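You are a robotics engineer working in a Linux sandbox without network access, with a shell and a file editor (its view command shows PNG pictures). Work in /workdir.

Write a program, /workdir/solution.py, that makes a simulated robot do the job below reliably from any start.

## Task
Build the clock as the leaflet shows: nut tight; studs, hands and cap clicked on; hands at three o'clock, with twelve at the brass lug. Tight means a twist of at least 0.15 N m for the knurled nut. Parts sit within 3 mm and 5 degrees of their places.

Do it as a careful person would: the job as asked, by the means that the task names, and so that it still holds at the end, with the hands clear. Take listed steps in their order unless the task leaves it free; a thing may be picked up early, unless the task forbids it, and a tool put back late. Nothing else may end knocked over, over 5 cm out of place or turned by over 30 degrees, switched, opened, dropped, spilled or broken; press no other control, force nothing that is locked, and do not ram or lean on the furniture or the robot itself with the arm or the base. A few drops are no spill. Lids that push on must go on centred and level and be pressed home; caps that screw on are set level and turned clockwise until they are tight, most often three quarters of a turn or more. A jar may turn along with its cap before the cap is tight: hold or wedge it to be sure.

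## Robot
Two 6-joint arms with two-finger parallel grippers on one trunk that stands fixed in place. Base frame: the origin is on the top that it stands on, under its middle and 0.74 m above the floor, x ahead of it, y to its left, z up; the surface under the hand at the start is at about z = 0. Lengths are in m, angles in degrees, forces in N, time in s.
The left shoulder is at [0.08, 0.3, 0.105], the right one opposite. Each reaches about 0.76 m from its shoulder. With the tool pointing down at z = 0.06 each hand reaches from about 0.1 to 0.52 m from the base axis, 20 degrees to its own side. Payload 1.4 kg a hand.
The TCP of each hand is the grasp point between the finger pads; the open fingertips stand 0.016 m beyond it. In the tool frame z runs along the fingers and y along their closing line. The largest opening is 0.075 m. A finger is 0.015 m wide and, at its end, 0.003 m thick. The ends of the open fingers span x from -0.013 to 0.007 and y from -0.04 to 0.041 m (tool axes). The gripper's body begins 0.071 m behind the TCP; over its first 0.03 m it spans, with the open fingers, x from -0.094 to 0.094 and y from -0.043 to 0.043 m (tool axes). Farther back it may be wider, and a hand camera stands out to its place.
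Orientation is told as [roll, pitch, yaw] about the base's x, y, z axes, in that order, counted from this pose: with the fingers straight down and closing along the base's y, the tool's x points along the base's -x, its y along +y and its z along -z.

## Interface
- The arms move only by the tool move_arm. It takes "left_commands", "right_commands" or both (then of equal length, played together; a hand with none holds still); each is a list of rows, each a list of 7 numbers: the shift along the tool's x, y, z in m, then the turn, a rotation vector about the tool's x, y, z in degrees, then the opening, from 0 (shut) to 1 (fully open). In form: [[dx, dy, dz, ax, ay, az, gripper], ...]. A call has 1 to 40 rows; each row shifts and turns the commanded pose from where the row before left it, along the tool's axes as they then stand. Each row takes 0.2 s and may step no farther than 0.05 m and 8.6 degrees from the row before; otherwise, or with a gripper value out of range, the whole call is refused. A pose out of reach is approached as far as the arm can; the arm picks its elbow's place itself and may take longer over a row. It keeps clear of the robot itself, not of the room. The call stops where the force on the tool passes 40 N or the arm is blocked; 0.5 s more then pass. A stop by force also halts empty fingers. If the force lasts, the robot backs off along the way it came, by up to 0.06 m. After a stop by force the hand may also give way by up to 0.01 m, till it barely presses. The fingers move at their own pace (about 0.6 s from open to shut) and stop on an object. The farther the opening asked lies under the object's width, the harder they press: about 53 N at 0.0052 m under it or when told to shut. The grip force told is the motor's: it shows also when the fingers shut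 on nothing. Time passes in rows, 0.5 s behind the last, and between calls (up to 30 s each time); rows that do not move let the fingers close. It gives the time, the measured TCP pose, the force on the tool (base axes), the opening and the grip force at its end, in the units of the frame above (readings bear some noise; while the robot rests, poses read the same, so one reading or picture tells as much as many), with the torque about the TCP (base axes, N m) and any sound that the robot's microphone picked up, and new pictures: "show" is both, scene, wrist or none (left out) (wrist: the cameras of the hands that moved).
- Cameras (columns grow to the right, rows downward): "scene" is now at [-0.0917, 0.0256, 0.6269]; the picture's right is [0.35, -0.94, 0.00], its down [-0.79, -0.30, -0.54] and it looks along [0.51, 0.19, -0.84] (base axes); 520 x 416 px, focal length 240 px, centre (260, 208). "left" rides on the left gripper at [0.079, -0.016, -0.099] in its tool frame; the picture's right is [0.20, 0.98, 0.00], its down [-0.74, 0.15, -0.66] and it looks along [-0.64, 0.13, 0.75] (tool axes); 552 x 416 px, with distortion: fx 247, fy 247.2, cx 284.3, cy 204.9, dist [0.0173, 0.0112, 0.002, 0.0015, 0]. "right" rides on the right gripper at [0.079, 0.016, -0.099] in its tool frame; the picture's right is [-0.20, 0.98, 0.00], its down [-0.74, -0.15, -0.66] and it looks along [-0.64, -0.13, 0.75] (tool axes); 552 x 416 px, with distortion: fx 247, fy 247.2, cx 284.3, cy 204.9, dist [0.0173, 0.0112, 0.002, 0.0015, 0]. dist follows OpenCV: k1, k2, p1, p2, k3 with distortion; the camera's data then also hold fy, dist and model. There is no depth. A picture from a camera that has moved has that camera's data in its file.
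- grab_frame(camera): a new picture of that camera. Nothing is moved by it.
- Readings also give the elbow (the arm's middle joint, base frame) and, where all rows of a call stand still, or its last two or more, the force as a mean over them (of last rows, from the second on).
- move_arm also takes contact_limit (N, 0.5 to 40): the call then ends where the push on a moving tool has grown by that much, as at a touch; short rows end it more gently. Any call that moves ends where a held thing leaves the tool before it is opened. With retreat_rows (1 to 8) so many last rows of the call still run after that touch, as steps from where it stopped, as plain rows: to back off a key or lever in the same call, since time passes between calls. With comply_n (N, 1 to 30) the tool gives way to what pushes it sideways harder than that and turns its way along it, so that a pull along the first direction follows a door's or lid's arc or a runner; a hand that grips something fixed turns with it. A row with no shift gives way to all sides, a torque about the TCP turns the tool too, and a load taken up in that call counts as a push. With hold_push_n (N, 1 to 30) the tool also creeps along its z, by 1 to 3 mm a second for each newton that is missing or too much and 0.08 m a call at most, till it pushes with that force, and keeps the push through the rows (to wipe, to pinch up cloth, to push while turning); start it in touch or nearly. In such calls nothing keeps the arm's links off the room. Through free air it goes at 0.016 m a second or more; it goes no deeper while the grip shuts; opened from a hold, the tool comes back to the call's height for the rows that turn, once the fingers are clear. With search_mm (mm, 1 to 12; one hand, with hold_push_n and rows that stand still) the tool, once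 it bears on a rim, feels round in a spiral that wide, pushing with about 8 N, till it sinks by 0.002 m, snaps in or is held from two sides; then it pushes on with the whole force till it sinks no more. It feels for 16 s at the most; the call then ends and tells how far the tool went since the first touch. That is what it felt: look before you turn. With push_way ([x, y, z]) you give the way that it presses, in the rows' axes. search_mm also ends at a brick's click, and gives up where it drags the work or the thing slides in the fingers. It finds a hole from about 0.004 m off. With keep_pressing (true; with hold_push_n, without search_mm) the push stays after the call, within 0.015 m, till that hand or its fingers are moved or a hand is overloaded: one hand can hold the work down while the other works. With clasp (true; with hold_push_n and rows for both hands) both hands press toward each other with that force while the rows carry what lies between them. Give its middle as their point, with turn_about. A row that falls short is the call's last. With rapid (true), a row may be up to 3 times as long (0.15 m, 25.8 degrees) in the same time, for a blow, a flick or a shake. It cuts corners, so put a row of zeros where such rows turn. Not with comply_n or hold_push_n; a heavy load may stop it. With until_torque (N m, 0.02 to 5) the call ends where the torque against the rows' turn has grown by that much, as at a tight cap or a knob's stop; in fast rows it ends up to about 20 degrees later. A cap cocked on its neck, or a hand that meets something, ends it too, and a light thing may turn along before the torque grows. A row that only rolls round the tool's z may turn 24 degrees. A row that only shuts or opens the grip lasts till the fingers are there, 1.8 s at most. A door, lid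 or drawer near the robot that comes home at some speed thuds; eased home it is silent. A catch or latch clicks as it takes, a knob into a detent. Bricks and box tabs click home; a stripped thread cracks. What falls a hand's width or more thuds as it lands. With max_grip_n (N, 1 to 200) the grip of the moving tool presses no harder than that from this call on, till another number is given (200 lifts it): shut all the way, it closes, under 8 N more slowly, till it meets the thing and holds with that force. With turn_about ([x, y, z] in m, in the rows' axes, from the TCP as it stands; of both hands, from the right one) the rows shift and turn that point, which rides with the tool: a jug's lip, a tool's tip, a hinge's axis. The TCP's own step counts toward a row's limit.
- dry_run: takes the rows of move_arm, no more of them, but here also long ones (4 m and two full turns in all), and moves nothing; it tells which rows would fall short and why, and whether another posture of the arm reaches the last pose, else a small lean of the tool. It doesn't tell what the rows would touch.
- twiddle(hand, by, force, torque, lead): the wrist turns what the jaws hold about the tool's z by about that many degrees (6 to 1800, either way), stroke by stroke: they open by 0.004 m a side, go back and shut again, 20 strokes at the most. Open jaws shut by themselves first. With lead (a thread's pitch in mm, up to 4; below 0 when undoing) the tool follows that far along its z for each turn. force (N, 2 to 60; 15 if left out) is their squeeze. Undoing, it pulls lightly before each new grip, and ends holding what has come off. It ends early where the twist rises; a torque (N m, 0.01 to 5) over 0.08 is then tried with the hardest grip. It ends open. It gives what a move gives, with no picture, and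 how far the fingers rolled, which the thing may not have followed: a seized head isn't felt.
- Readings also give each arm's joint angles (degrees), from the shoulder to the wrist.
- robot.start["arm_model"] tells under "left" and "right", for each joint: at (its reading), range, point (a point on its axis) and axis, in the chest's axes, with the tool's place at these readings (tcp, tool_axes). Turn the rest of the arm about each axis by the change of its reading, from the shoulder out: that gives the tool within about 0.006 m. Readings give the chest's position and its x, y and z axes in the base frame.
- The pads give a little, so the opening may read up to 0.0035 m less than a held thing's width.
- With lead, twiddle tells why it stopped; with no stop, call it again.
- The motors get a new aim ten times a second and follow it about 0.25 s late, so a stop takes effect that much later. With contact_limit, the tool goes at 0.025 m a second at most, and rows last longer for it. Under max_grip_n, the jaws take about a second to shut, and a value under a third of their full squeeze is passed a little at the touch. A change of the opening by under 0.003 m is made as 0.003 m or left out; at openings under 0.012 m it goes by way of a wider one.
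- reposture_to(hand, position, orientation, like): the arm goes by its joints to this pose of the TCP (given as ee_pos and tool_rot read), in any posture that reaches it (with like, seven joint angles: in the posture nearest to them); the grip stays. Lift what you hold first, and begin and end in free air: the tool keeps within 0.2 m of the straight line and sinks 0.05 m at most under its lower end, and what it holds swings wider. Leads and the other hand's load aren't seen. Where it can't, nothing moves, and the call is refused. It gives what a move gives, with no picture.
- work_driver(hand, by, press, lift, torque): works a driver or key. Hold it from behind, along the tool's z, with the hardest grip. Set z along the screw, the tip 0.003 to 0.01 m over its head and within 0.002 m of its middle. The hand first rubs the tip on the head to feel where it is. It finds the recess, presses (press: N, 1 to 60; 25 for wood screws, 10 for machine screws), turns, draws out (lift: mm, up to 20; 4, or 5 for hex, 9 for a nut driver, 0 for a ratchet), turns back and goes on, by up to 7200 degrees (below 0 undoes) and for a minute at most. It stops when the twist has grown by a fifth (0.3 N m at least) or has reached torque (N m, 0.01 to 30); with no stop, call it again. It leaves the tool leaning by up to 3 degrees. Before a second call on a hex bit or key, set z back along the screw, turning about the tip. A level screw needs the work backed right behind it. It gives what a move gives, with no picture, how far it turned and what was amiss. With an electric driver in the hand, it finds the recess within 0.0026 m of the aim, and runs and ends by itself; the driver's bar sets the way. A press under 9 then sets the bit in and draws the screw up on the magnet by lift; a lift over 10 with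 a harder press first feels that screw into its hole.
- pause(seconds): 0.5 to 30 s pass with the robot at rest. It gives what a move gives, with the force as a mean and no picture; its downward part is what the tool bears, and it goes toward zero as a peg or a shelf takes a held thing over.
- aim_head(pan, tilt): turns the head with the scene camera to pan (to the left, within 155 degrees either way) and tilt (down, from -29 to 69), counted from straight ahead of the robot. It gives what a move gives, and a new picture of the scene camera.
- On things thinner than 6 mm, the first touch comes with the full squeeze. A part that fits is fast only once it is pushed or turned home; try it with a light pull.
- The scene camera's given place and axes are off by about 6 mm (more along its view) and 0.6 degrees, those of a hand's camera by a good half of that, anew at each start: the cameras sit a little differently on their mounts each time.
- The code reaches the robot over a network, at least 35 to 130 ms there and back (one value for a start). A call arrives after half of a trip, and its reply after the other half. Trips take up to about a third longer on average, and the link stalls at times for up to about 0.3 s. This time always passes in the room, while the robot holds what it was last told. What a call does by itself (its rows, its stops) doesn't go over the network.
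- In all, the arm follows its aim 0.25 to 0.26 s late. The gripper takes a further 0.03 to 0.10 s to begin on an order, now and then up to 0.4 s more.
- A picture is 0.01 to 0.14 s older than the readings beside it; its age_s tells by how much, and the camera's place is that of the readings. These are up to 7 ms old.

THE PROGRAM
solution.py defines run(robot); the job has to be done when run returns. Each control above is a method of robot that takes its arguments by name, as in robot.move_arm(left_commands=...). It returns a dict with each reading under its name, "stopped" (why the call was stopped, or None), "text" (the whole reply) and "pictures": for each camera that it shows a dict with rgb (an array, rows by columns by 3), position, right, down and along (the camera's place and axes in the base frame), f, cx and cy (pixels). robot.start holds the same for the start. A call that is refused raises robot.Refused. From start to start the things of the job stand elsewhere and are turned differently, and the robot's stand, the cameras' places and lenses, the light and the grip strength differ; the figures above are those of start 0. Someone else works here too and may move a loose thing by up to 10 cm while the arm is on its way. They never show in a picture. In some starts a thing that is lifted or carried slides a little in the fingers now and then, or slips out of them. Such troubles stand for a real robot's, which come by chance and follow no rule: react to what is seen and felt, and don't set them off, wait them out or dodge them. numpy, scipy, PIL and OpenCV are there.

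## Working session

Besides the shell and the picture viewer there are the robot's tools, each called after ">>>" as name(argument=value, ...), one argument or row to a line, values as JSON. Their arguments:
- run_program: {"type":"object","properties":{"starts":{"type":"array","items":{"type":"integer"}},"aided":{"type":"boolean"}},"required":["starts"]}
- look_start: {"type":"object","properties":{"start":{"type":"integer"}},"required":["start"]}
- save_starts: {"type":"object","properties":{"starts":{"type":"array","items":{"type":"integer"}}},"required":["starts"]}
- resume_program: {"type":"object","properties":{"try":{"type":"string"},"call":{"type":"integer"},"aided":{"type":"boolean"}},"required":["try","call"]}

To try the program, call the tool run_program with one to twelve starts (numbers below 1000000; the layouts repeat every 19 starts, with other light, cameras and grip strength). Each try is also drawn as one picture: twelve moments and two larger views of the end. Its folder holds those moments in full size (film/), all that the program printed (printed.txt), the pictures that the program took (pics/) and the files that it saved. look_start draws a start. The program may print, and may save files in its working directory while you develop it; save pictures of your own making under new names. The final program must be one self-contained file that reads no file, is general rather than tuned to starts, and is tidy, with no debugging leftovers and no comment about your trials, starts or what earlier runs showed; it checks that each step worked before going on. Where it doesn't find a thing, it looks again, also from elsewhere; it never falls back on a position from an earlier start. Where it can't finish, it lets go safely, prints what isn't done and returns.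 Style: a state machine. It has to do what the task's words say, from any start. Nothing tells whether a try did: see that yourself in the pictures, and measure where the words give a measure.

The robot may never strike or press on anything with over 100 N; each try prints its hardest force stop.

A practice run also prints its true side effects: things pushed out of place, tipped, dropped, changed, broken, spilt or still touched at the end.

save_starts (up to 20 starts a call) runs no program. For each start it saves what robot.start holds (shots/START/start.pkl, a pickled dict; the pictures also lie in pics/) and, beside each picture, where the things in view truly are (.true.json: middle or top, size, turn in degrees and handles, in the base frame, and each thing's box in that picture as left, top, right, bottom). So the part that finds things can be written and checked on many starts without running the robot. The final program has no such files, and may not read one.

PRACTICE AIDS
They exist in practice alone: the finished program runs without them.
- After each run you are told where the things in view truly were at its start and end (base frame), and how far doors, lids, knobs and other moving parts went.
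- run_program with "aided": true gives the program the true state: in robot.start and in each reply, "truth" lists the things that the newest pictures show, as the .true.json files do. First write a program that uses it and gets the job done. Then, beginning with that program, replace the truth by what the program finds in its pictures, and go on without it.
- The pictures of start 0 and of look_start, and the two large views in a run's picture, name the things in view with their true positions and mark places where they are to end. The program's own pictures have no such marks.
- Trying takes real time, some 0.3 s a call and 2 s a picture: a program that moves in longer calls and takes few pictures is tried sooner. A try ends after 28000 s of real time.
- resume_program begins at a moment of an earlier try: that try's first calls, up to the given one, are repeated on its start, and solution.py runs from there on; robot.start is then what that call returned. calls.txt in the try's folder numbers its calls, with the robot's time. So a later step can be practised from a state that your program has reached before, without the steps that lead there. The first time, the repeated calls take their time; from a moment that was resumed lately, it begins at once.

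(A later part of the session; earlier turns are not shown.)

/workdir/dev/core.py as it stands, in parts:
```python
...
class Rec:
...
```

```bash
cd /workdir && cat src/f_rig.py src/c_models.py
```

```text
# ---------------------------------------------------------------- the bench as the cameras see it

UNSURE = np.array([10, 10, 6, 2, 2, 3]) * POSE_UNITS
KNOWN = np.array([5, 5, 3, 0.8, 0.8, 2]) * POSE_UNITS
LYING = np.array([8, 8, 0.3, 0.1, 0.1, 6]) * POSE_UNITS
SLIPPED = np.array([4, 0.7, 4, 0.5, 6, 1.5]) * POSE_UNITS
STEADY = 0.2 * POSE_UNITS
SHIFTED = np.array([1, 1, 0.01, 0.01, 0.01, 0.01]) * POSE_UNITS
STOCKED_BOARD = BOARD + [solid for name in HANDS for solid in placed(PARTS[name].model, PARTS[name].stock)]


def fit_face(picture, guess, spread, reach, span=8):
    """The face: first its disc, then the turn at which its four holes show."""
    disc = fit_model(picture, FACE[:1] + FACE[5:], guess, spread, reach)
    holes = recognise(picture, untraced(FACE[:1]) + FACE[1:5], turnings(disc.pose, 2, span), SHIFTED, 2)
    fit = fit_model(picture, FACE, frame(disc.pose[:3, 3], holes.pose[:3, :3]), spread)
    log('face', disc.quality, holes.quality, fit.quality, pp(fit.pose), near('face', fit.pose))
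    return fit._replace(quality=min(fit.quality, 2 * holes.quality))


def fit_before(picture, model, guess, spread, reach, scenery):
    """Fit a model that stands out against other solids, which are given in the base frame."""
    return fit_model(picture, untraced(placed(scenery, inverse(guess))) + model, guess, spread, reach)


class Rig(Bench):
    """Finds things, and learns from them how the arms' readings are off."""

    def __init__(self, robot):
        super().__init__(robot)
        self.calibration = Calibration([self.left, self.right])
        self.fingers_seen = set()

    def scan(self, pan):
        """Likely places of the large things, by the head camera."""
        for arm in (self.left, self.right):
            self.park(arm)
        picture = Picture(self.robot.aim_head(pan=pan, tilt=58)['pictures']['scene'])
        for arm in (self.left, self.right):
            picture.cover += [ball[:3] + ball[3] * block(-1, 1, -1, 1, -1, 1) / MM for ball in arm.hull(arm.joints)]
            picture.cover.append(arm.pivots[0] * [1, 1, 0] + block(-60, 55, -110, 110, 0, 30))
        found = {name: find_outline(picture, *how) for name, how in OUTLINES.items()}
        log('scan', {name: [(round(score, 2), *(pose[:2, 3] / MM).round().tolist()) for score, pose in some[:2]] for name, some in found.items()})
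        return {name: [pose @ at(0, 0, STAND_TOP * (name == 'face')) for score, pose in some if score > 0.2]
                for name, some in found.items()}

    def see_fingers(self, arm, picture):
        cover, picture.cover = picture.cover, picture.cover[:-2]
        fit = fit_model(picture, fingertips(arm.opening), arm.tool, [4, 4, 4, 0.05, 0.05, 0.05] * POSE_UNITS, reach=16)
        picture.cover = cover
        log('fingers', arm.side, fit.quality, difference(arm.tool, fit.pose)[:3] / MM)
        if fit.quality > 0.75 and self.calibration.saw_fingers(arm, picture, fit):
            self.fingers_seen.add(arm.side)

    def see_mark(self, arm, picture, name, fit):
        """Take in a fit of the case or the board."""
        log('mark', arm.side, name, fit.quality, difference(self.places[name], fit.pose) / POSE_UNITS)
        if fit.quality < 0.55:
            return False
        if name not in self.calibration.marks:
            self.calibration.add_mark(name, fit.pose)
        taken = self.calibration.saw_mark(arm, name, picture, fit)
        self.places.update({mark: self.calibration.mark(mark) for mark in self.calibration.marks})
        log('   taken', taken, pp(self.places[name]), near(name, self.places[name]))
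        return taken

    def study(self, arm, name, views):
        """Look at the case or the board from several sides; tells in how many views it was seen."""
        seen = 0
        for turned, height, back in views:
            picture = self.view(arm, self.places[name][:3, 3], height, turned * DEG, back)
            if picture is None:
                continue
            self.see_fingers(arm, picture)
            picture.pose = arm.camera_at(picture.joints, arm.errors)
            guess, model = self.places[name], CASE if name == 'case' else BOARD
            if name not in self.calibration.marks:
                guesses = turnings(guess, 5) if name == 'case' else [each for quarter in turnings(guess, 90)
                                                                     for each in turnings(quarter, 3, 6)]
                guess = recognise(picture, CASE if name == 'case' else STOCKED_BOARD, guesses, UNSURE, 45).pose
            seen += self.see_mark(arm, picture, name, fit_model(picture, model, guess, UNSURE, 12 if seen else 30))
        return seen

    def scenery(self):
        """What may lie behind a part in a picture, in the base frame."""
        return placed(BOARD, self.places['board']) + placed(clock(self.fitted), self.case)

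    def see_board(self, picture):
        """The board's pose by this picture, or None."""
        fit = fit_model(picture, BOARD, self.places['board'], UNSURE, 30)
        log('board', fit.quality, fit.count, difference(self.places['board'], fit.pose) / POSE_UNITS)
        return fit.pose if fit.quality > 0.75 else None

    def see_part(self, picture, name, guess, reach, least=0.42):
        """Where a part lies that is expected at a pose, or None."""
        scenery = placed(self.scenery(), frame((guess - self.places.get(name, guess))[:3, 3]))
        fit = fit_before(picture, PARTS[name].model, guess, LYING, reach, scenery)
        log('see', name, fit.quality, fit.count, difference(guess, fit.pose) / POSE_UNITS, near(name, fit.pose))
        if fit.quality < least or fit.count < 8:
            return None
        turned = heading(fit.pose) - heading(guess) if name in POINTED else 0.0
        return frame((*fit.pose[:2, 3], guess[2, 3])) @ turn(z=turned) @ frame(axes=guess[:3, :3])

    def views(self, point, height, turns=(0,)):
        """Pictures of a place from these sides, each by the nearer hand that can show it."""
        arms = sorted((self.left, self.right), key=lambda arm: norm(point - arm.pivots[0]) + 0.1 * (arm is self.right))
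        for turned in turns:
            for arm in arms:
                picture = self.view(arm, point, height, turned * DEG, 0.01)
                if picture is not None:
                    yield picture
                    break

    def spot(self, picture, name, around, radius):
        """Where a picture shows the colour and outline of a small part, away from the other things; best first."""
        posts = self.posts([name, 'board', 'face', *['case'] * ('face' in self.fitted)])
        found = [(score, pose) for ground in np.array([0, BOARD_TOP, FACE_TOP]) * MM
                 for score, pose in find_part(picture, name, ground, around, radius)
                 if score > 0.33 and self.ground(pose[:3, 3]) == ground and post_gaps(np.c_[[pose[:3, 3]], 0], posts) > 0]
        log('spot', name, [(round(score, 2), *(pose[:3, 3] / MM).round().tolist()) for score, pose in found], near(name, frame(around)))
        return [pose for _, pose in sorted(found, key=lambda each: -each[0])]

    def confirm(self, name, guess):
        """The place of a small part by a close look at where it seems to lie, or None."""
        for picture in self.views(guess[:3, 3], guess[2, 3] + 0.06):
            for closer in self.spot(picture, name, guess[:3, 3], 0.02)[:1]:
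                place = self.see_part(picture, name, closer, 8)
                if place is not None and coverage(picture, PARTS[name].model, place) > 0.45:
                    return place
        return None

    def search(self, name, around):
        """Where a small part lies, by views of the place where it was last and then of the whole bench; or None."""
        bench = [(np.array([x, y, 0]), (0,)) for y in (0, 0.2, -0.2, 0.4) for x in (0.22, 0.42)]
        for point, turns in [(around * [1, 1, 0], (0, 75, -75)), *bench]:
            for picture in self.views(point, 0.13, turns):
                for guess in self.spot(picture, name, point, 0.15)[:2]:
                    place = self.confirm(name, guess)
                    if place is not None:
                        return place
        return None

    def see_clock(self, picture, hidden=()):
        """The case's pose by a picture of it and all that is on it, partly behind solids given in the base frame."""
        model = clock(self.fitted) + untraced(placed(hidden, inverse(self.case)))
        fit = fit_model(picture, model, self.case, KNOWN, 10)
        log('clock', fit.quality, difference(self.case, fit.pose) / POSE_UNITS, near('case', fit.pose))
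        if fit.quality < 0.5:
            raise Setback('the clock is not to be seen where it stood')
        return fit

    def see_seated(self, picture, name):
        """How a part on the clock is shifted and turned from its seat; None if the picture does not show it there."""
        part = PARTS[name]
        others = [each for each in self.fitted if each != name]
        case = self.see_clock(picture, placed(part.model, self.case @ part.seat)).pose
        seat = case @ part.seat
        fit = max((fit_before(picture, part.model, guess, LYING, 8, placed(clock(others), case))
                   for guess in (turnings(seat, 8, 40) if name in HANDS else [seat])), key=lambda each: each.quality)
        covered = fit.quality - 0.15 if name in POINTED else coverage(picture, part.model, seat)
        log('inspect', name, fit.quality, covered, difference(seat, fit.pose) / POSE_UNITS, near(name, fit.pose))
        if covered < 0.45:
            return None
        return difference(seat, fit.pose) * (fit.quality > 0.6)

    def follow_case(self, picture, fit):
        self.calibration.loosen('case')
        self.see_mark(self.left, picture, 'case', fit)

    def seat_by_picture(self, picture, name, case, hidden):
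        """A part's seat in the case's frame, moved to where the spindle or the pin shows."""
        seat = PARTS[name].seat
        if name == 'movement':
            return seat
        model = [solid._replace(traced=solid.traced and np.abs(solid.corners - seat[:3, 3])[:, :2].max() < 0.013
                                and solid.paint != 'hole') for solid in clock(self.fitted)]
        fit = fit_model(picture, model + untraced(placed(hidden, inverse(case))), case, SHIFTED)
        log('seat', fit.quality, fit.count, difference(case, fit.pose)[:2] / MM)
        sound = fit.quality > 0.65 and norm(difference(case, fit.pose)[:2]) < MM
        return inverse(case) @ fit.pose @ seat if sound else seat

# ---------------------------------------------------------------- what the things look like (sizes in mm)

PAINT = {name: np.array(rgb, float) for name, rgb in dict(
    table=(118, 135, 103), wood=(132, 109, 69), wall=(104, 93, 60), floor=(100, 80, 50), dark=(44, 33, 22),
    grey=(120, 122, 109), brass=(112, 85, 24), black=(42, 43, 38), blue=(28, 54, 76), hole=(30, 33, 27),
    board=(83, 65, 43), edge=(60, 56, 38), white=(155, 159, 142), steel=(85, 89, 78), red=(145, 43, 35),
    yellow=(165, 138, 40), orange=(134, 91, 46), mirror=(60, 62, 56)).items()}

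FLOOR, GUIDE_TOP, RIM, FACE_TOP, PIN_TOP = 10, 19, 26, 34, 41
BOARD_TOP, STAND_TOP = 7, 30
COLLAR_TOP, SLEEVE_TOP, SHAFT_TOP = 45, 52, 63
PINS = [(64, 0), (0, -64), (-64, 0), (0, 64)]
FINGERTIP = 15


def sheet(outline, z):
    return np.c_[outline, np.full(len(outline), z)] * MM


def prism(outline, low, high):
    return np.vstack([sheet(outline, low), sheet(outline, high)])


def ring(radius, x=0.0, y=0.0):
    angles = np.linspace(0, 2 * np.pi, 96 if radius > 20 else 32, endpoint=False)
    return np.c_[x + radius * np.cos(angles), y + radius * np.sin(angles)]


def oblong(x0, x1, y0, y1):
    return np.array([(x0, y0), (x1, y0), (x1, y1), (x0, y1)], float)


def cylinder(radius, low, high, x=0.0, y=0.0):
    return prism(ring(radius, x, y), low, high)


def domed(radius, low, shoulder, top_radius, top, x=0.0, y=0.0):
    return np.vstack([cylinder(radius, low, shoulder, x, y), sheet(ring(top_radius, x, y), top)])


def block(x0, x1, y0, y1, low, high):
    return prism(oblong(x0, x1, y0, y1), low, high)


def placed(solids, pose):
    return [solid._replace(corners=carry(pose, solid.corners)) for solid in solids]


def untraced(solids):
    return [solid._replace(traced=False) for solid in solids]


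def clock_hand(paint, length, shoulder, half_width):
    outline = np.array([(0, -half_width), (shoulder, -half_width), (length, 0), (shoulder, half_width),
                        (0, half_width)])
    return [Solid(prism(outline, 2, 4.7), paint), Solid(cylinder(8, 0, 6), paint)]


CLAMPS = ([Solid(sheet(oblong(70, 112, -13, 13), 2.5), 'brass')]
          + [Solid(sheet(oblong(84, 116, 12.8 * side, 28.8 * side), 7.5), 'grey') for side in (-1, 1)]
          + [Solid(carry(turn(z=angle * DEG), sheet(oblong(73, 89, -16, 16), 7.5)), 'grey')
             for angle in (60, 180, 300)])
TUB = [Solid(cylinder(72, 0, RIM), 'wall', False), Solid(sheet(ring(60), RIM), 'floor', False)]
GUIDES = [Solid(block(x0 * along - 4, 36.2 * along - 4, y0 * across, 32.2 * across, FLOOR + 0.6, GUIDE_TOP), 'dark')
          for along in (-1, 1) for across in (-1, 1) for x0, y0 in ((32.6, 15.2), (20.8, 28.6))]
RIM_BAND = [Solid(sheet(np.vstack([ring(72), [(72, 0), (56.7, 0)], ring(56.7)[::-1]]), RIM), 'wood', convex=False)]
CASE_PINS = [Solid(domed(2.8, RIM, PIN_TOP - 0.5, 1.8, PIN_TOP + 0.5, x, y), 'brass') for x, y in PINS]
CASE = CLAMPS + TUB + GUIDES + RIM_BAND + CASE_PINS
BOARD = [Solid(block(-90, 90, -81.5, 81.5, 0, 7), 'edge', False),
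         Solid(sheet(oblong(-90, 90, -81.5, 81.5), 7), 'board')]
MOVEMENT_BOX = [Solid(block(-35.45, 27.4, -27.5, 27.5, 0.4, 16), 'black'),
                Solid(sheet(np.array([(25.7, 0), (15.2, 7.3), (15.2, -7.3)]), 16), 'white'),
                Solid(sheet(oblong(-33.6, -19.2, -12.3, 24.8), 16), 'grey'),
                Solid(sheet(oblong(-33.6, -19.2, -24.8, -12.3), 16), 'orange')]
SPINDLE = [Solid(cylinder(4.75, 16, 34.8), 'brass'), Solid(cylinder(3.25, 34.8, 41.6), 'white'),
           Solid(cylinder(2, 41.6, 52.9), 'steel')]
MOVEMENT = MOVEMENT_BOX + SPINDLE
FACE = ([Solid(cylinder(85, 0, 8), 'blue')] + [Solid(sheet(ring(3.6, x, y), 8), 'hole') for x, y in PINS]
        + [Solid(sheet(ring(20), 8), 'white', False), Solid(sheet(ring(5.3), 8), 'hole')])
WASHER = [Solid(sheet(ring(13.8), 3), 'mirror')]
NUT = [Solid(cylinder(11.3, 0, 6), 'brass')]
STUD = [Solid(domed(6.8, 0, 8.8, 5.5, 10), 'brass')]
HOUR_HAND = clock_hand('yellow', 42, 30, 6)
MINUTE_HAND = clock_hand('red', 68, 55.5, 4.5)
CAP = [Solid(domed(6.2, 0, 6.7, 5.1, 8.3), 'white')]

Part = namedtuple('Part', 'model width hold stock seat ledges probe')
"""width: between the fingers; hold: of the fingertips above its bottom; stock: its place on the peg board;
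seat: its place in the case; ledges: heights above the seat where it can catch on its way down;
probe: how far off the middle it is sure to rest on the first ledge."""
PARTS = {
    'movement': Part(MOVEMENT, 56, 3, None, at(0, 0, FLOOR), (9,), 0),
    'face': Part(FACE, 8, 2, None, at(0, 0, RIM), (), 0),
    'washer': Part(WASHER, 28, -1, at(-60, 58.8, 16), at(0, 0, FACE_TOP), (29, 18, 11), 8),
    'nut': Part(NUT, 23, 1, at(0, 58.8, 16), at(0, 0, 37), (26, 15), 7),
    **{'stud at %d' % hour: Part(STUD, 14, 3, at(x, -61.4, 16), at(*pin, FACE_TOP), (7,), 4.5)
       for hour, x, pin in zip((12, 3, 6, 9), (-66, -22, 22, 66), PINS)},
    'hour hand': Part(HOUR_HAND, 16, 1.5, at(-70, 18.4, 16), at(0, 0, COLLAR_TOP, -90), (18, 7), 5),
    'minute hand': Part(MINUTE_HAND, 16, 1.5, at(60, -21.4, 16, 180), at(0, 0, SLEEVE_TOP), (11,), 4.5),
    'cap': Part(CAP, 12, 2.5, at(60, 58.8, 16), at(0, 0, 58), (5,), 3.5)}
HANDS = ('hour hand', 'minute hand')
POINTED = ('movement', *HANDS)


def resting(name, place):
    """The pose of a part on a flat top: a hand tips over until its point touches."""
    droop = {'hour hand': 3.5 * DEG, 'minute hand': 2 * DEG}.get(name, 0.0)
    return levelled(place) @ shift(z=8 * MM * droop) @ turn(y=droop)


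def clock(fitted):
    """The case with these parts on it."""
    def seated(name):
        return placed(PARTS[name].model, PARTS[name].seat) if name in fitted else []

    def spindle(index, low):
        piece = placed(SPINDLE, PARTS['movement'].seat)[index]
        return [piece._replace(corners=np.maximum(piece.corners, (-1, -1, low * MM)))]

    if 'face' not in fitted:
        return CLAMPS + TUB + GUIDES + RIM_BAND + seated('movement') + CASE_PINS
    solids = seated('face')
    for name, (x, y) in zip(list(PARTS)[4:8], PINS):
        solids += seated(name) or [Solid(domed(2.8, FACE_TOP, PIN_TOP - 0.5, 1.8, PIN_TOP + 0.5, x, y), 'brass')]
    solids += seated('washer') + (seated('nut') or spindle(0, 37 if 'washer' in fitted else FACE_TOP))
    solids += seated('hour hand') or spindle(1, COLLAR_TOP)
    return solids + seated('minute hand') + (seated('cap') or spindle(2, 58 if 'minute hand' in fitted else 0))


def fingertips(opening):
    """The ends of both fingers, in the tool frame."""
    corners = [(6.5, 0, 13.5), (5, 0, 15), (-5.4, 0, 15), (6.5, 2.4, 13.5), (5, 2.4, 15), (-5.4, 2.4, 15),
               (6.5, 0, -10), (-26.8, 0, -10), (5.9, 7, -10), (-26.8, 9, -10)]
    return [Solid(np.array([(x, side * (opening / 2 / MM + 0.2 + y), z) for x, y, z in corners]) * MM, 'black')
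            for side in (-1, 1)]


def gripper_shape(opening, tips=True):
    """Convex pieces of the gripper, in the tool frame."""
    pieces = [block(-90, 20, -65, 65, -100, -58)]
    sections = [(-10, -28, 9), (-30, -46, 16), (-60, -60, 27)]
    for side in (-1, 1):
        for pair in zip(sections, sections[1:]):
            pieces.append(np.array([(x, side * (opening / 2 / MM + y), z) for z, far, thick in pair
                                    for x in (7, far) for y in (0, thick)]) * MM)
    return pieces + [solid.corners for solid in fingertips(opening) if tips]
```

```bash
cd /workdir && ls runs | tail -20; ls runs/032_start20 | head -80; grep -n "TIGHTEN" runs/032_start20/printed.txt | head
```

```text
028_start17
028_start18
028_start5
028_start6
028_start7
029_start16
030_start16
031_start17
032_start19
032_start20
032_start21
032_start22
032_start23
032_start24
032_start25
032_start26
032_start30
032_start35
032_start36
032_start37
calls.txt
ck_0_SURVEY.pkl
ck_117_LET_GO.pkl
ck_121_INSPECT.pkl
ck_123_CHOOSE.pkl
ck_123_FIND.pkl
ck_125_LIFT_FACE.pkl
ck_134_LAY_FACE.pkl
ck_162_TURN_FACE.pkl
ck_166_CHOOSE.pkl
ck_166_PICK.pkl
ck_185_SET_ON.pkl
ck_202_LET_GO.pkl
ck_206_INSPECT.pkl
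ck_208_CHOOSE.pkl
ck_208_PICK.pkl
ck_229_SET_ON.pkl
ck_246_TIGHTEN.pkl
ck_24_CHOOSE.pkl
ck_24_FIND.pkl
ck_259_RECOVER.pkl
ck_263_SEARCH.pkl
ck_265_TIGHTEN.pkl
ck_28_PICK.pkl
ck_367_INSPECT.pkl
ck_368_CHOOSE.pkl
ck_368_PICK.pkl
ck_383_SET_ON.pkl
ck_38_HAND_OVER.pkl
ck_395_SNAP.pkl
ck_3_CALIBRATE.pkl
ck_400_INSPECT.pkl
ck_402_CHOOSE.pkl
ck_402_PICK.pkl
ck_419_SET_ON.pkl
ck_439_RECOVER.pkl
ck_440_HAND_OVER.pkl
ck_446_PICK.pkl
ck_463_SET_ON.pkl
ck_46_PICK.pkl
ck_484_RECOVER.pkl
ck_485_HAND_OVER.pkl
ck_492_PICK.pkl
ck_511_SET_ON.pkl
ck_531_RECOVER.pkl
ck_532_HAND_OVER.pkl
ck_539_PICK.pkl
ck_555_SET_ON.pkl
ck_579_RECOVER.pkl
ck_580_HAND_OVER.pkl
ck_586_PICK.pkl
ck_603_SET_ON.pkl
ck_624_RECOVER.pkl
ck_625_HAND_OVER.pkl
ck_62_SET_ON.pkl
ck_631_PICK.pkl
ck_647_SET_ON.pkl
ck_670_RECOVER.pkl
ck_671_HAND_OVER.pkl
ck_677_PICK.pkl
ck_693_SET_ON.pkl
ck_714_GIVE_UP.pkl
ck_714_RECOVER.pkl
ck_721_FINISH.pkl
film
film.png
log.txt
pics
printed.txt
rec.pkl
solution.py
```

```bash
cd /workdir && awk '/TIGHTEN/{f=1} f{print; n++} n>75{exit}' runs/032_start20/log.txt | cut -c1-220; sed -n 245,266p runs/032_start20/calls.txt | cut -c1-200
```

```text
[246] ===== TIGHTEN nut t=352
[247]   nut at 7.74 axis [337.85 152.67  37.88]
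[251]    settle [1.  1.2 0.7]
[252]    settle [ 0.2  0.8 -0. ]
[253] nut grip left tip [337.5 153.7  37.8] F [-0.2, -0.2, 0.3] T [-0.01, -0.03, -0.03] open 22.1 60.30
[254] stroke left tip [337.  151.4  38.3] F [1.4, -1.0, 3.2] T [0.09, 0.17, 0.03] open 21.4 60.40
[258]    settle [ 0.6 -0.5 -0.7]
[259]   ~ move_arm stopped in row 1 (left hand): the force on the tool passed its limit at 77 N (the readings are from after the stop); the commanded pose is now the measured one
[259] SETBACK nut the left hand was stopped in row 1 (left hand): the force on the tool passed its limit at 77 N (the readings are from after the stop)
[259] ===== RECOVER nut t=383
[259] recover left tip [339.  147.5  46.6] F [-0.7, -0.5, 2.5] T [0.08, 0.11, 0.01] open 21.6 60.00
[260] TRUTH nut [([0.34, 0.15, 0.052], -175.0, 3, [0.049, 0.056])]
[263] ===== SEARCH nut t=386
[263] travel left via 0 room 0.00 height 80.00
[265] clock 0.87 [ 0.33 -0.13  4.87  3.94  3.19 -0.72] T<[359. 150.  21.] -90.0 0 [ 0. 41.]>
[265] inspect nut 0.70 0.62 [ 3.25 -1.91  0.02 -0.   -0.    0.36] T<[341. 147.  50.] -174.0 7 [45. 55.]>
[265] ===== TIGHTEN nut t=392
[266] travel left via 0 room 0.00 height 80.00
[270]    settle [-0.6  1.   0.3]
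[271]    settle [0.1 1.5 0.3]
[272]    settle [-0.2  1.1  0.3]
[273]    settle [-0.1  1.3  0.2]
[274]    settle [-0.3  1.   0.3]
[275]    settle [-0.3  1.   0.3]
[279]    settle [9.1 2.4 1.4]
[280]    settle [ 6.6 -0.3  1.6]
[281]    settle [ 2.1 -2.6  1.7]
[282]    settle [ 1.9 -2.3  1.5]
[283]    settle [ 1.3 -2.   1.4]
[284]    settle [ 1.  -1.7  1.3]
[285] nut grip left tip [337.9 151.4  41.1] F [0.0, 1.3, 3.6] T [-0.02, -0.04, 0.02] open 21.4 60.40
[286] stroke left tip [337.4 150.7  40.3] F [2.1, -1.6, 7.4] T [0.09, 0.26, 0.05] open 21.4 60.20
[290]    settle [-5.  -1.9 -1.2]
[291]    settle [-5.8 -0.5 -3. ]
[292]    settle [-5.3 -0.8 -2.9]
[293]    settle [-4.   1.7 -2.8]
[294]    settle [-2.6  0.8 -2.3]
[295]    settle [-1.   1.1 -1.6]
[296] nut grip left tip [339.4 154.2  39.5] F [0.5, -0.5, 0.7] T [0.02, 0.09, 0.02] open 22.6 59.80
[297] stroke left tip [338.4 151.4  39.3] F [0.9, -1.6, 2.6] T [0.08, 0.21, -0.02] open 22.3 60.10
[301]    settle [ 0.9  0.6 -1.7]
[302]    settle [ 0.5  0.1 -0.7]
[303] nut grip left tip [339.3 154.   40.6] F [0.7, -1.5, 0.7] T [-0.01, -0.02, 0.01] open 22.6 59.70
[304] stroke left tip [337.9 150.8  40.9] F [2.4, -1.7, 3.1] T [0.14, 0.2, 0.02] open 22.6 60.10
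[308]    settle [ 0.8 -0.3 -1.8]
[309]    settle [ 0.9  0.1 -1.5]
[310]    settle [0.3 0.9 0.1]
[311] nut grip left tip [338.2 153.6  40.8] F [0.4, 0.6, 0.4] T [-0.01, 0.01, 0.03] open 21.1 59.70
[312] stroke left tip [338.2 152.   41. ] F [1.1, -1.6, 2.0] T [0.12, 0.18, 0.05] open 21.1 59.60
[316]    settle [-1.1  0.7 -1.1]
[317]    settle [-1.1  0.7 -1.1]
[318]    settle [ 0.7 -0.1  0.7]
[319] nut grip left tip [338.8 152.8  41.7] F [0.2, 0.3, 0.4] T [0.01, 0.01, 0.0] open 22.3 60.10
[320] stroke left tip [338.4 151.3  41.8] F [1.6, -0.5, 2.9] T [0.04, 0.22, 0.02] open 22.3 60.80
[324]    settle [ 0.2 -0.9 -0.5]
[325] nut grip left tip [338.3 151.9  40.4] F [-0.1, -0.4, 0.8] T [0.0, 0.0, -0.02] open 22.6 59.40
[326] stroke left tip [338.7 152.4  40.5] F [1.5, -1.0, 3.5] T [0.1, 0.15, 0.0] open 22.6 59.70
[330]    settle [-0.  -1.3 -1.4]
[331]    settle [ 0.2 -0.9 -1.4]
[332] nut grip left tip [338.4 152.1  39.7] F [0.6, -0.5, -0.3] T [-0.02, 0.06, -0.05] open 21.4 59.80
[333] stroke left tip [338.8 152.2  39.6] F [1.7, 0.1, 1.9] T [0.12, 0.13, 0.04] open 21.4 60.40
[337]    settle [ 0.1 -2.1 -1. ]
[338]    settle [ 0.5 -0.5 -1.1]
[339] nut grip left tip [338.3 152.3  39.9] F [0.4, 0.3, 0.7] T [0.01, -0.05, -0.01] open 22.1 59.70
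[340] stroke left tip [339.  152.   39.9] F [1.5, -1.3, 3.2] T [0.04, 0.21, 0.02] open 21.8 59.80
[344]    settle [-0.6 -0.2 -1.4]
[345] nut grip left tip [338.2 152.8  39.8] F [1.6, -0.7, 0.1] T [-0.03, 0.05, 0.03] open 22.8 59.70
[346] stroke left tip [338.4 152.6  39.5] F [0.5, -1.8, 6.3] T [0.12, 0.26, 0.05] open 22.8 59.60
[350]    settle [-0.5  0.2 -1.6]
[351]    settle [-0.6  0.2 -1.2]
[352] nut grip left tip [338.2 153.   40. ] F [-0.3, -0.6, -0.4] T [-0.04, -0.01, 0.02] open 22.1 60.10
[353] stroke left tip [338.4 151.6  39.9] F [1.5, -1.7, 3.2] T [0.17, 0.17, 0.2] open 22.1 60.10
[357]    settle [-0.3 -0.6 -1.2]
[358] nut grip left tip [338.1 152.8  39.8] F [-1.2, 0.3, 0.1] T [0.01, 0.01, -0.06] open 21.4 59.50
[359]   ~ move_arm stopped in row 3 (left hand): the torque grew by the amount asked; the commanded pose is now the measured one
[360] twist left tip [338.7 153.6  47.1] F [-0.1, -0.3, -3.4] T [0.01, -0.03, 0.02] open 21.1 59.90
245 351.7 s move_arm
246 352.5 s move_arm
247 353.8 s move_arm
248 354.6 s move_arm
249 356.1 s move_arm
250 359.3 s move_arm
251 360.2 s move_arm
252 361.2 s move_arm
253 362.7 s move_arm
254 372.6 s move_arm
255 373.5 s move_arm
256 374.9 s move_arm
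257 380.8 s move_arm
258 381.7 s move_arm
259 382.6 s move_arm
260 382.7 s grab_frame
261 383.6 s move_arm
262 385.0 s move_arm
263 386.3 s move_arm
264 391.6 s move_arm
265 391.7 s grab_frame
266 393.4 s move_arm
```

```bash
cd /workdir && cat dev/rec.py dev/core.py dev/show.py dev/build.sh
```

```text
# ---- development recorder
import pickle, traceback, os
np.set_printoptions(suppress=True, linewidth=200, precision=2)
_LOG, _CALLS, _FITS, _MOVES = [], [], [], []
_BASE = [0]
def ncall(): return _BASE[0] + len(_CALLS)
def log(*a):
    _LOG.append('[%d] ' % ncall() + ' '.join(('%.2f' % x) if isinstance(x, float) else str(x) for x in a))
def pp(pose):
    return '%s %s' % ((pose[:3, 3] / MM).round(1), Rotation.from_matrix(pose[:3, :3]).as_euler('xyz', degrees=True).round(1))
def true_pose(name, i=0):
    t = ROBOT.truth[name][i]
    return frame(np.r_[t['centre'][:2], t['foot_top_z'][0]]) @ turn(z=t['yaw'] * DEG)
def truth(name):
    return [(t['centre'], t['yaw'], t['tilt'], t['foot_top_z']) for t in ROBOT.truth.get(name, [])]
def state(arm, tag=''):
    r = arm.reply; s = arm.side
    log(tag, s, 'tip', (tip_of(arm.tool) / MM).round(1), 'F', r[s + '_force'], 'T', r[s + '_ft_torque'], 'open %.1f' % (r[s + '_opening'] / MM), r[s + '_finger_force'])
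class Recorder:
    def __init__(self, robot):
        self._r = robot; self.start = robot.start; self.Refused = robot.Refused; self.truth = {}; self._see(robot.start)
    def _see(self, reply):
        names = {}
        for t in reply.get('truth') or []: names.setdefault(t['name'], []).append(t)
        self.truth.update(names)
    def __getattr__(self, name):
        def call(**kw):
            reply = getattr(self._r, name)(**kw); self._see(reply)
            slim = {k: v for k, v in reply.items() if k != 'pictures'}
            slim['pictures'] = {c: {k: v for k, v in p.items() if k != 'rgb'} for c, p in (reply.get('pictures') or {}).items()}
            _CALLS.append((name, kw, slim))
            extra = [l for l in reply.get('text', '').split('\n') if l and not l.startswith(('heard: none', 'time_s', 'left_', 'right_', 'chest', 'head pan', 'stopped: None', 'stops so far', 'left joints allow', 'right joints allow'))]
            if extra and name not in ('grab_frame', 'aim_head'): log('  ~', name, ' | '.join(extra)[:330])
            return reply
        return call
_fit_model = fit_model
def fit_model(picture, solids, guess, spread, *a, **k):
    fit = _fit_model(picture, solids, guess, spread, *a, **k)
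    _FITS.append(dict(call=picture.call, pose=picture.pose, cover=[c.astype(np.float32) for c in picture.cover] , solids=solids, guess=guess, spread=spread, a=a, k=k, fit=fit))
    return fit
_init = Picture.__init__
def _new_init(self, data):
    _init(self, data); self.call = ncall()
Picture.__init__ = _new_init
_LOOKS = {}
_arm_look = Arm.look
def _new_look(self):
    p = _arm_look(self); _LOOKS[ncall()] = dict(pose=p.pose, cover=[c.astype(np.float32) for c in p.cover], tool=self.tool, opening=self.opening); return p
Arm.look = _new_look
_NAMES = {'washer': 'washer', 'nut': 'knurled nut', 'hour hand': 'hour hand', 'minute hand': 'minute hand', 'cap': 'centre cap', 'movement': 'clock movement', 'face': 'poured clock face', 'case': 'clock case', 'board': 'peg board'}
def near(name, pose):
    ts = ROBOT.truth.get(_NAMES.get(name, 'hour stud'), [])
    if not ts: return ''
    t = min(ts, key=lambda t: norm(np.array(t['centre'][:2]) - pose[:2, 3])); return 'T<%s %s %s %s>' % ((np.array(t['centre']) * 1000).round(), t['yaw'], t['tilt'], (np.array(t['foot_top_z']) * 1000).round())
log_arm = state
class _P(pickle.Pickler):
    def persistent_id(self, o):
        if o is ROBOT: return 'robot'
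        if isinstance(o, type) and o.__name__ in ('Job', 'Rig', 'Arm', 'Calibration'): return o.__name__
        if isinstance(o, dict) and 'pictures' in o and 'time_s' in o: return ('reply', {k: v for k, v in o.items() if k != 'pictures'})
    def reducer_override(self, o):
        if type(o).__name__ in ('Job', 'Rig', 'Arm', 'Calibration'): return object.__new__, (type(o),), o.__dict__
        return NotImplemented
class _U(pickle.Unpickler):
    def persistent_load(self, i): return ROBOT if i == 'robot' else i[1] if isinstance(i, tuple) else globals()[i]
def log_state(job, st):
    log('=====', st.name, job.name, 't=%.0f' % max(a.reply['time_s'] for a in (job.rig.left, job.rig.right)))
    with open('ck_%d_%s.pkl' % (ncall(), st.name), 'wb') as f: _P(f).dump((job, st.name, ncall(), ROBOT.truth))
    open('log.txt', 'w').write('\n'.join(_LOG) + '\n')
    if STOP and STOP(job, st): raise KeyboardInterrupt
_run = run
def run(robot):
    global ROBOT
    ROBOT = Recorder(robot)
    try:
        if RESUME:
            job, st, _BASE[0], known = _U(open(RESUME, 'rb')).load(); ROBOT.truth = {**known, **ROBOT.truth}; job.run(State[st])
        else: _run(ROBOT)
    except KeyboardInterrupt: pass
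    except Exception: log(traceback.format_exc()); print(traceback.format_exc()[-600:])
    open('log.txt', 'w').write('\n'.join(_LOG) + '\n')
    seen = {}
    for f in _FITS: f['fit'] = tuple(f['fit']); f['solids'] = seen.setdefault(id(f['solids']), (f['solids'], [tuple(s) for s in f['solids']]))[1]
    pickle.dump(dict(base=_BASE[0], calls=_CALLS, fits=_FITS, looks=_LOOKS, start={k: v for k, v in robot.start.items() if k != 'pictures'}), open('rec.pkl', 'wb'))
def log_loss(job):
    rig, arm = job.rig, job.arm
    try:
        arm.look()
        log('TRUTH', job.name, truth(_NAMES.get(job.name, 'hour stud')))
    except Setback as e: log('again', e)
import sys,pickle,json,glob,os
sys.path.insert(0,'/workdir/dev')
def _load(*names):
    for n in names: exec(compile(open(f'/workdir/src/{n}.py').read(),f'/workdir/src/{n}.py','exec'),globals())
_load(*sorted(os.path.basename(f)[:-3] for f in glob.glob('/workdir/src/*.py')))
np.set_printoptions(suppress=True,linewidth=200,precision=4)
from base import rpy2R, R2rpy, Kin as OldKin
def save(name,im): cv2.imwrite('/workdir/pics/'+name,np.ascontiguousarray(np.clip(im,0,255).astype(np.uint8)[...,::-1]))
def grid(ims,cols):
    ims=list(ims); h=max(i.shape[0] for i in ims); w=max(i.shape[1] for i in ims)
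    ims=[cv2.copyMakeBorder(i,0,h-i.shape[0],0,w-i.shape[1],0) for i in ims]
    while len(ims)%cols: ims.append(np.zeros_like(ims[0]))
    return np.vstack([np.hstack(ims[i:i+cols]) for i in range(0,len(ims),cols)])
def logs(run): return pickle.load(open(f'/workdir/runs/{run}/log.pkl','rb'))
def shots(d,side,tag):
    for e in d['L' if side=='left' else 'R']:
        if e.get('tag')==tag and side in e['rep']['pictures']:
            r=e['rep']; c=Picture(r['pictures'][side]); c.rep=r; c.side=side
            c.tool=frame(r[side+'_ee_pos'],rpy2R(r[side+'_tool_rot'])); c.q=np.radians(r[side+'_joint angles'])[[0,1,3,4,5,6]]; c.opening=r[side+'_opening']
            yield c
def overlay(pic,items,scale=3,box=None,pad=15,rot=True,ground='table'):
    "items: list of (solids,pose)"
    im=cv2.resize(np.clip(pic.rgb*1.15,0,255).astype(np.uint8),None,fx=scale,fy=scale,interpolation=cv2.INTER_CUBIC); allp=[]
    for solids,pose in items:
        e=visible_edges(pic,solids,pose,ground)
        if e is None: continue
        o,pl=edge_offsets(pic,e,e.pixels,1); allp.append(e.pixels)
        for u,oo,p in zip(e.pixels,o,pl):
            col=(0,255,255) if abs(oo)<0.6 and p>0.4 else (255,255,0) if abs(oo)<1.2 and p>0.4 else (255,0,255)
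            cv2.circle(im,tuple(np.round(((u+.5)*scale-.5)*16).astype(int)),12,col,-1,cv2.LINE_AA,4)
    if box is None and allp:
        a=np.concatenate(allp); box=np.r_[a.min(0)-pad,a.max(0)+pad]
    if box is not None:
        b=(np.maximum(box,0)*scale).astype(int); im=im[b[1]:b[3],b[0]:b[2]]
    return np.ascontiguousarray(im[::-1,::-1] if rot else im)
def topview(pic,pose,z,half,res=0.0003):
    n=int(half/res); a=-np.arange(-n,n+1)*res
    X,Y=np.meshgrid(a,a,indexing='ij')
    return pic.sample(pic.project(carry(pose,np.stack([X,Y,np.full_like(X,z)],-1))))
def carry(pose, points): return np.asarray(points, float)[...,:3] @ pose[:3, :3].T + pose[:3, 3]
def calib(model,P,free,views,spread,iters=4,window=1.5,ground='table',verbose=True):
    "views: list of [pic,pose,(prior pose)]; model(P,pic)->solids"
    P=dict(P); spread=np.asarray(spread,float)
    for it in range(iters):
        H=np.eye(len(free))*0.02; g=np.zeros(len(free)); Q=[]
        for v in views:
            p=v[0]; S=model(P,p)
            f=fit_model(p,S,v[2] if len(v)>2 else v[1],spread,ground=ground); v[1]=f.pose; Q.append(f.quality)
            D=[model({**P,k:P[k]+0.01},p) for k in free]
            S2=[s._replace(corners=np.hstack([s.corners]+[(d[i].corners-s.corners)/0.01 for d in D])) for i,s in enumerate(S)]
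            e=visible_edges(p,S2,f.pose,ground)
            if e is None: continue
            o,pl=edge_offsets(p,e,e.pixels,window); X=e.points[:,:3]
            J=[(p.project(carry(nudge(f.pose,0.01*u*spread),X))-e.pixels)/0.01 for u in np.eye(6)]
            J+=[(p.project(carry(f.pose,X+0.01*e.points[:,3+3*k:6+3*k]))-e.pixels)/0.01 for k in range(len(free))]
            J=np.einsum('nk,jnk->nj',e.normals,np.array(J)); w=pl**2/(1+(o/(0.6*window))**2)**2
            A=J.T*w@J; b=J.T@(w*o); A[:6,:6]+=np.eye(6)
            if len(v)>2: b[:6]-=difference(v[2],f.pose)/spread
            K=A[6:,:6]@np.linalg.inv(A[:6,:6]); H+=A[6:,6:]-K@A[:6,6:]; g+=b[6:]-K@b[:6]
        dx=np.linalg.solve(H,g)
        for k,x in zip(free,dx): P[k]+=float(np.clip(x*1.3,-1.5,1.5))
        if verbose and (it==iters-1 or it==0): print('q',np.mean(Q).round(3),np.min(Q).round(2),{k:round(P[k],2) for k in free})
    return P
def paints(views,model,names=None):
    acc={}
    for v in views:
        p=v[0]; S=model(p); lab=np.zeros((p.height,p.width),np.uint8)
        for n,s in enumerate(S,1): fill(lab,silhouette(p,carry(v[1],s.corners),np.ptp(s.corners[:,2])==0)[1],n)
        if p.cover: lab[cover_mask(p)]=255
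        for n,s in enumerate(S,1):
            m=cv2.erode((lab==n).astype(np.uint8),np.ones((3,3)))>0
            if m.sum()>3: acc.setdefault(s.paint,[]).append(np.median(p.rgb[m],0))
    for k,a in acc.items(): print(k,np.percentile(a,[10,50,90],axis=0).round().astype(int).tolist())
RUN5=['005_start0','005_start7','005_start1','005_start3','005_start9','005_start13']
class FakeRobot:
    def __init__(s,i=0): s.start=pickle.load(open(f'/workdir/shots/{i}/start.pkl','rb'))
class Rec:
    def __init__(s,run):
        s.dir=sorted(glob.glob(f'/workdir/runs/{run}')or glob.glob(f'/workdir/runs/{run}*'))[0]; d=pickle.load(open(s.dir+'/rec.pkl','rb')); s.calls=d['calls']; s.fits=d['fits']; s.start=d['start']; s.moves=d.get('moves'); s.looks=d.get('looks',{}); s.base=d.get('base',0); s.calls=[('',{},{'pictures':{}})]*s.base+s.calls
        files=sorted((f for f in glob.glob(s.dir+'/pics/*.png') if not os.path.basename(f).startswith('000')),key=lambda f:(int(os.path.basename(f).split('_')[0]),f))
        n=sum(len(c[2]['pictures']) for c in s.calls); files=files[len(files)-n:]
        s.file={}; k=0
        for i,(n,kw,r) in enumerate(s.calls,1):
            for c in sorted(r['pictures']):
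                s.file[i]=files[k]; k+=1
    def pic(s,call):
        d=dict(list(s.calls[call-1][2]['pictures'].values())[-1]); d['rgb']=cv2.imread(s.file[call])[...,::-1]; p=Picture(d); p.call=call; p.rep=s.calls[call-1][2]; p.side=list(p.rep['pictures'])[-1]
        if call in s.looks: p.pose=s.looks[call]['pose']; p.cover=s.looks[call]['cover']; p.tool=s.looks[call]['tool']
        for f in s.fits:
            if f['call']==call: p.pose=f['pose']; p.cover=f['cover']; break
        return p
    def at(s,call):
        out=[]
        for f in s.fits:
            if f['call']==call: out.append(dict(f,solids=[Solid(*x) for x in f['solids']],fit=Fit(*f['fit'])))
        return out
    def show(s,call,scale=2.5,which=None,**k):
        p=s.pic(call); fs=s.at(call)
        if which is not None: fs=[fs[i] for i in which]
        im=overlay(p,[(f['solids'],f['fit'].pose) for f in fs],scale,**k); cv2.putText(im,str(call),(4,14),0,0.5,(255,255,0),1); return im
    def truth(s,call,name):
        return [t for t in s.calls[call-1][2].get('truth') or [] if t['name']==name]
def checkpoint(path):
    "load a job checkpoint offline"
    class U(pickle.Unpickler):
        def persistent_load(s,i): return None if i=='robot' else i[1] if isinstance(i,tuple) else globals()[i]
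        def find_class(s,m,n): return globals()[n] if n in ('Solid','Fit','Part','State') else super().find_class(m,n)
    return U(open(glob.glob('/workdir/runs/'+path)[0],'rb')).load()[0]
def log(*a): print(*[('%.2f'%x) if isinstance(x,float) else x for x in a])
def pp(pose): return '%s %s' % ((pose[:3, 3] / MM).round(1), Rotation.from_matrix(pose[:3, :3]).as_euler('xyz', degrees=True).round(1))
def near(*a): return ''
from core import *
import argparse
a=argparse.ArgumentParser(); a.add_argument('run'); a.add_argument('calls',type=int,nargs='+'); a.add_argument('-c',type=int,default=3); a.add_argument('-s',type=float,default=2.5); a.add_argument('-b',type=int,nargs=4); a.add_argument('-n',action='store_true'); a.add_argument('-w',type=int,nargs='+'); a.add_argument('-p',type=int,default=15)
a=a.parse_args(); r=Rec(a.run)
save('a.png',grid([r.show(c,a.s,[] if a.n else a.w,box=None if a.b is None else np.array(a.b),pad=a.p) for c in a.calls],a.c))
#!/bin/bash
# usage: [RESUME=path] [STOP=expr] build.sh [extra.py...]
cd /workdir; (cat src/*.py; echo; echo "RESUME = '$RESUME'"; echo "STOP = lambda job, st: ${STOP:-False}"; cat "$@" /dev/null; cat dev/rec.py) > solution.py; python -c "import ast;ast.parse(open('/workdir/solution.py').read())"
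```

```bash
cd /workdir/dev && cat > t30.py <<'E'
from core import *
for run,a,b in (('032_start20',246,260),('032_start37',452,461)):
    r=Rec(run)
    print(run)
    for i in range(a,b+1):
        n,kw,rep=r.calls[i-1]
        if n!='move_arm': continue
        c=np.array(kw['left_commands'])
        print(i,len(c),'g',c[0,6].round(2),'pos',(np.array(rep['left_ee_pos'])*1000).round(1),rep['left_tool_rot'],'F',rep['left_force'],'T',rep['left_ft_torque'],'op',rep['left_opening'],rep['left_finger_force'],rep['time_s'],rep.get('heard'))
        if rep['stopped']: print(rep['text'][:900])
E
python t30.py; cd ..; grep -h "hardest\|force stop" runs/032_*/printed.txt | head -20; grep -l "passed its limit" runs/0[23]*/log.txt; grep -h "passed its limit" runs/0[23]*/log.txt | grep "~" | cut -c1-140
```

```text
032_start20
246 1 g 0.0 pos [336.9 150.2  62.1] [0.3, -2.0, -29.8] F [0.9, 0.8, 0.5] T [0.03, -0.01, -0.02] op 0.0218 60.6 352.5 None
247 3 g 0.0 pos [337.3 150.3  60. ] [0.3, -1.9, -29.8] F [0.8, -0.8, 3.0] T [0.02, 0.03, 0.01] op 0.0218 60.1 353.8 None
248 1 g 0.0 pos [337.7 151.4  60.2] [0.3, -1.9, -29.7] F [0.3, -0.2, 0.1] T [0.01, 0.0, -0.02] op 0.0218 60.0 354.6 None
249 3 g 0.48 pos [337.7 150.7  60.5] [0.2, -2.0, -29.7] F [0.4, -0.9, 0.1] T [-0.04, 0.04, 0.02] op 0.0358 0.0 356.1 None
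250 13 g 0.48 pos [336.8 147.7  54.2] [-1.5, -0.1, 69.4] F [2.0, -0.6, -0.6] T [-0.04, 0.07, 0.0] op 0.0358 0.1 359.3 None
251 1 g 0.48 pos [337.1 148.5  54.2] [-1.5, -0.1, 69.7] F [0.4, -0.3, -0.6] T [0.02, 0.04, -0.03] op 0.0358 0.1 360.2 None
252 1 g 0.48 pos [336.3 148.1  53.5] [-1.4, -0.1, 69.8] F [1.0, 0.1, 1.2] T [0.01, 0.01, -0.02] op 0.0358 0.1 361.2 None
253 3 g 0.0 pos [335.8 148.3  53.5] [-1.1, 0.0, 70.2] F [-0.2, -0.2, 0.3] T [-0.01, -0.03, -0.03] op 0.0221 60.3 362.7 None
254 26 g 0.0 pos [337.7 144.9  54.3] [1.7, -0.6, -124.1] F [1.4, -1.0, 3.2] T [0.09, 0.17, 0.03] op 0.0214 60.4 372.6 None
255 1 g 0.0 pos [337.6 144.5  54.7] [1.7, -0.5, -124.1] F [0.6, -0.3, -0.7] T [0.09, 0.09, -0.01] op 0.0214 60.2 373.5 None
256 3 g 0.48 pos [337.8 143.8  54.7] [1.8, -0.5, -124.2] F [0.4, -1.0, -0.5] T [0.04, 0.02, 0.0] op 0.0362 0.0 374.9 None
257 26 g 0.48 pos [336.8 146.9  52.9] [-1.6, -0.1, 69.8] F [-0.7, 0.5, -0.7] T [-0.04, -0.02, -0.03] op 0.0362 0.0 380.8 None
258 1 g 0.48 pos [336.7 146.8  52.9] [-1.6, -0.1, 69.7] F [0.3, -0.8, 0.1] T [0.0, 0.02, 0.01] op 0.0362 0.0 381.7 None
259 3 g 0.0 pos [337.  142.5  62.3] [-2.7, 1.1, 69.6] F [-0.7, -0.5, 2.5] T [0.08, 0.11, 0.01] op 0.0216 60.0 382.6 None
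time_s: 382.6
left_ee_pos: [0.337, 0.1425, 0.0623]
left_tool_rot: [-2.7, 1.1, 69.6]
left_force: [-0.7, -0.5, 2.5]
left_mean force: [1.08, 3.9, 10.29]
left_ft_torque: [0.08, 0.11, 0.01]
left_opening: 0.0216
left_finger_force: 60.0
left_joint angles: [21.1, 8.6, 0.0, 110.0, 58.7, 89.0, 90.7]
left_elbow: [0.1149, 0.2789, 0.366]
right_ee_pos: [0.2799, -0.3134, 0.1444]
right_tool_rot: [0.3, 1.5, -7.6]
right_force: [-1.1, 0.4, -1.1]
right_mean force: [-0.02, 0.34, 0.07]
right_ft_torque: [-0.01, -0.01, -0.01]
right_opening: 0.0298
right_finger_force: 0.0
right_joint angles: [-4.4, -0.4, 0.0, 100.9, 80.9, 89.6, 3.1]
right_elbow: [0.0779, -0.3011, 0.3692]
left joints allow a turn about the tool's z of: [220.0, -20.0]
chest position: [0.0002, -0.0, 0.1051]
chest axes: [[1.0, 0.0, 0.0], [0.0, 1.0, 0.0], [0.0, 0.0, 1.0]]
head pan, tilt: [9.9, 57.9]
stops so far: 1, the hardest at 77 N
stopped in row
032_start37
452 26 g 0.48 pos [282.8 146.3  58.5] [0.4, 1.2, 61.2] F [1.0, -0.4, -1.1] T [-0.02, -0.01, 0.0] op 0.0359 0.0 667.5 None
453 1 g 0.48 pos [282.8 146.6  58.5] [0.5, 1.3, 61.3] F [-0.1, -0.4, 0.0] T [0.03, 0.0, -0.03] op 0.0359 0.1 668.3 None
454 3 g 0.0 pos [282.7 146.5  58.5] [0.5, 1.3, 61.6] F [1.2, -1.6, -0.8] T [0.0, -0.01, -0.05] op 0.021 59.8 669.7 None
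455 26 g 0.0 pos [282.3 146.8  58.5] [0.3, 1.8, 49.1] F [0.5, 0.1, 0.2] T [-0.02, -0.01, -0.11] op 0.021 59.5 671.0 None
time_s: 671.0
left_ee_pos: [0.2823, 0.1468, 0.0585]
left_tool_rot: [0.3, 1.8, 49.1]
left_force: [0.5, 0.1, 0.2]
left_ft_torque: [-0.02, -0.01, -0.11]
left_opening: 0.021
left_finger_force: 59.5
left_joint angles: [24.5, 4.2, 0.0, 115.9, 60.7, 88.3, 73.6]
left_elbow: [0.096, 0.284, 0.3679]
right_ee_pos: [0.2795, -0.3155, 0.1456]
right_tool_rot: [0.9, 0.3, 2.3]
right_force: [-0.3, -0.2, 0.0]
right_ft_torque: [-0.02, 0.03, 0.0]
right_opening: 0.075
right_finger_force: 0.1
right_joint angles: [-3.5, -1.4, 0.0, 101.3, 80.4, 89.1, -5.8]
right_elbow: [0.074, -0.3009, 0.3689]
left joints allow a turn about the tool's z of: [200.0, -40.0]
chest position: [-0.0, -0.0001, 0.1051]
chest axes: [[1.0, 0.0, 0.0], [0.0, 1.0, 0.0], [0.0, 0.0, 1.0]]
head pan, tilt: [10.1, 58.0]
stopped in row 3 (left hand): the torque grew by the amount asked; the commanded pose is now the measured one
456 2 g 0.0 pos [281.1 150.1  58.6] [-1.3, 1.6, 47.8] F [0.7, -2.8, 0.1] T [0.04, -0.02, 0.02] op 0.021 59.9 672.0 None
457 2 g 0.0 pos [280.9 150.3  58.5] [-1.6, 1.8, 45.8] F [-1.1, -0.6, 0.2] T [-0.01, -0.05, 0.21] op 0.021 59.9 672.9 None
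458 2 g 0.0 pos [281.  150.4  58.6] [-1.5, 2.1, 43.5] F [-0.3, -1.4, 0.4] T [-0.02, -0.02, 0.29] op 0.0211 59.6 673.9 None
459 2 g 0.0 pos [280.8 150.6  58.7] [-1.6, 2.1, 40.8] F [-1.3, -0.8, -0.5] T [-0.05, -0.04, 0.33] op 0.0211 60.0 674.9 None
460 1 g 0.0 pos [280.2 149.2  62.7] [-3.2, 2.7, 41.7] F [0.2, 0.2, 0.7] T [0.13, 0.09, -0.01] op 0.0051 60.3 676.0 None
time_s: 676.0
left_ee_pos: [0.2802, 0.1492, 0.0627]
left_tool_rot: [-3.2, 2.7, 41.7]
left_force: [0.2, 0.2, 0.7]
left_ft_torque: [0.13, 0.09, -0.01]
left_opening: 0.0051
left_finger_force: 60.3
left_joint angles: [23.4, 2.3, 0.0, 117.3, 58.7, 86.2, 65.3]
left_elbow: [0.0881, 0.288, 0.3688]
right_ee_pos: [0.2795, -0.3154, 0.1456]
right_tool_rot: [0.9, 0.3, 2.3]
right_force: [0.2, 0.2, -0.5]
right_ft_torque: [0.01, 0.0, 0.01]
right_opening: 0.075
right_finger_force: 0.0
right_joint angles: [-3.5, -1.4, 0.0, 101.3, 80.4, 89.1, -5.8]
right_elbow: [0.074, -0.3009, 0.3689]
left joints allow a turn about the tool's z of: [200.0, -50.0]
chest position: [-0.0, -0.0001, 0.1051]
chest axes: [[1.0, 0.0, 0.0], [0.0, 1.0, 0.0], [0.0, 0.0, 1.0]]
head pan, tilt: [10.1, 58.0]
stops so far: 1, the hardest at 40 N
stopped in row 1 (left hand): the force on the tool passed its limit at 40 N (the readings ar
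runs/028_start5/log.txt
runs/032_start20/log.txt
runs/032_start37/log.txt
[218]   ~ move_arm stopped in row 1 (left hand): the force on the tool passed its limit at 40 N (the readings are from after the stop); the 
[259]   ~ move_arm stopped in row 1 (left hand): the force on the tool passed its limit at 77 N (the readings are from after the stop); the 
[460]   ~ move_arm stopped in row 1 (left hand): the force on the tool passed its limit at 40 N (the readings are from after the stop); the 
```

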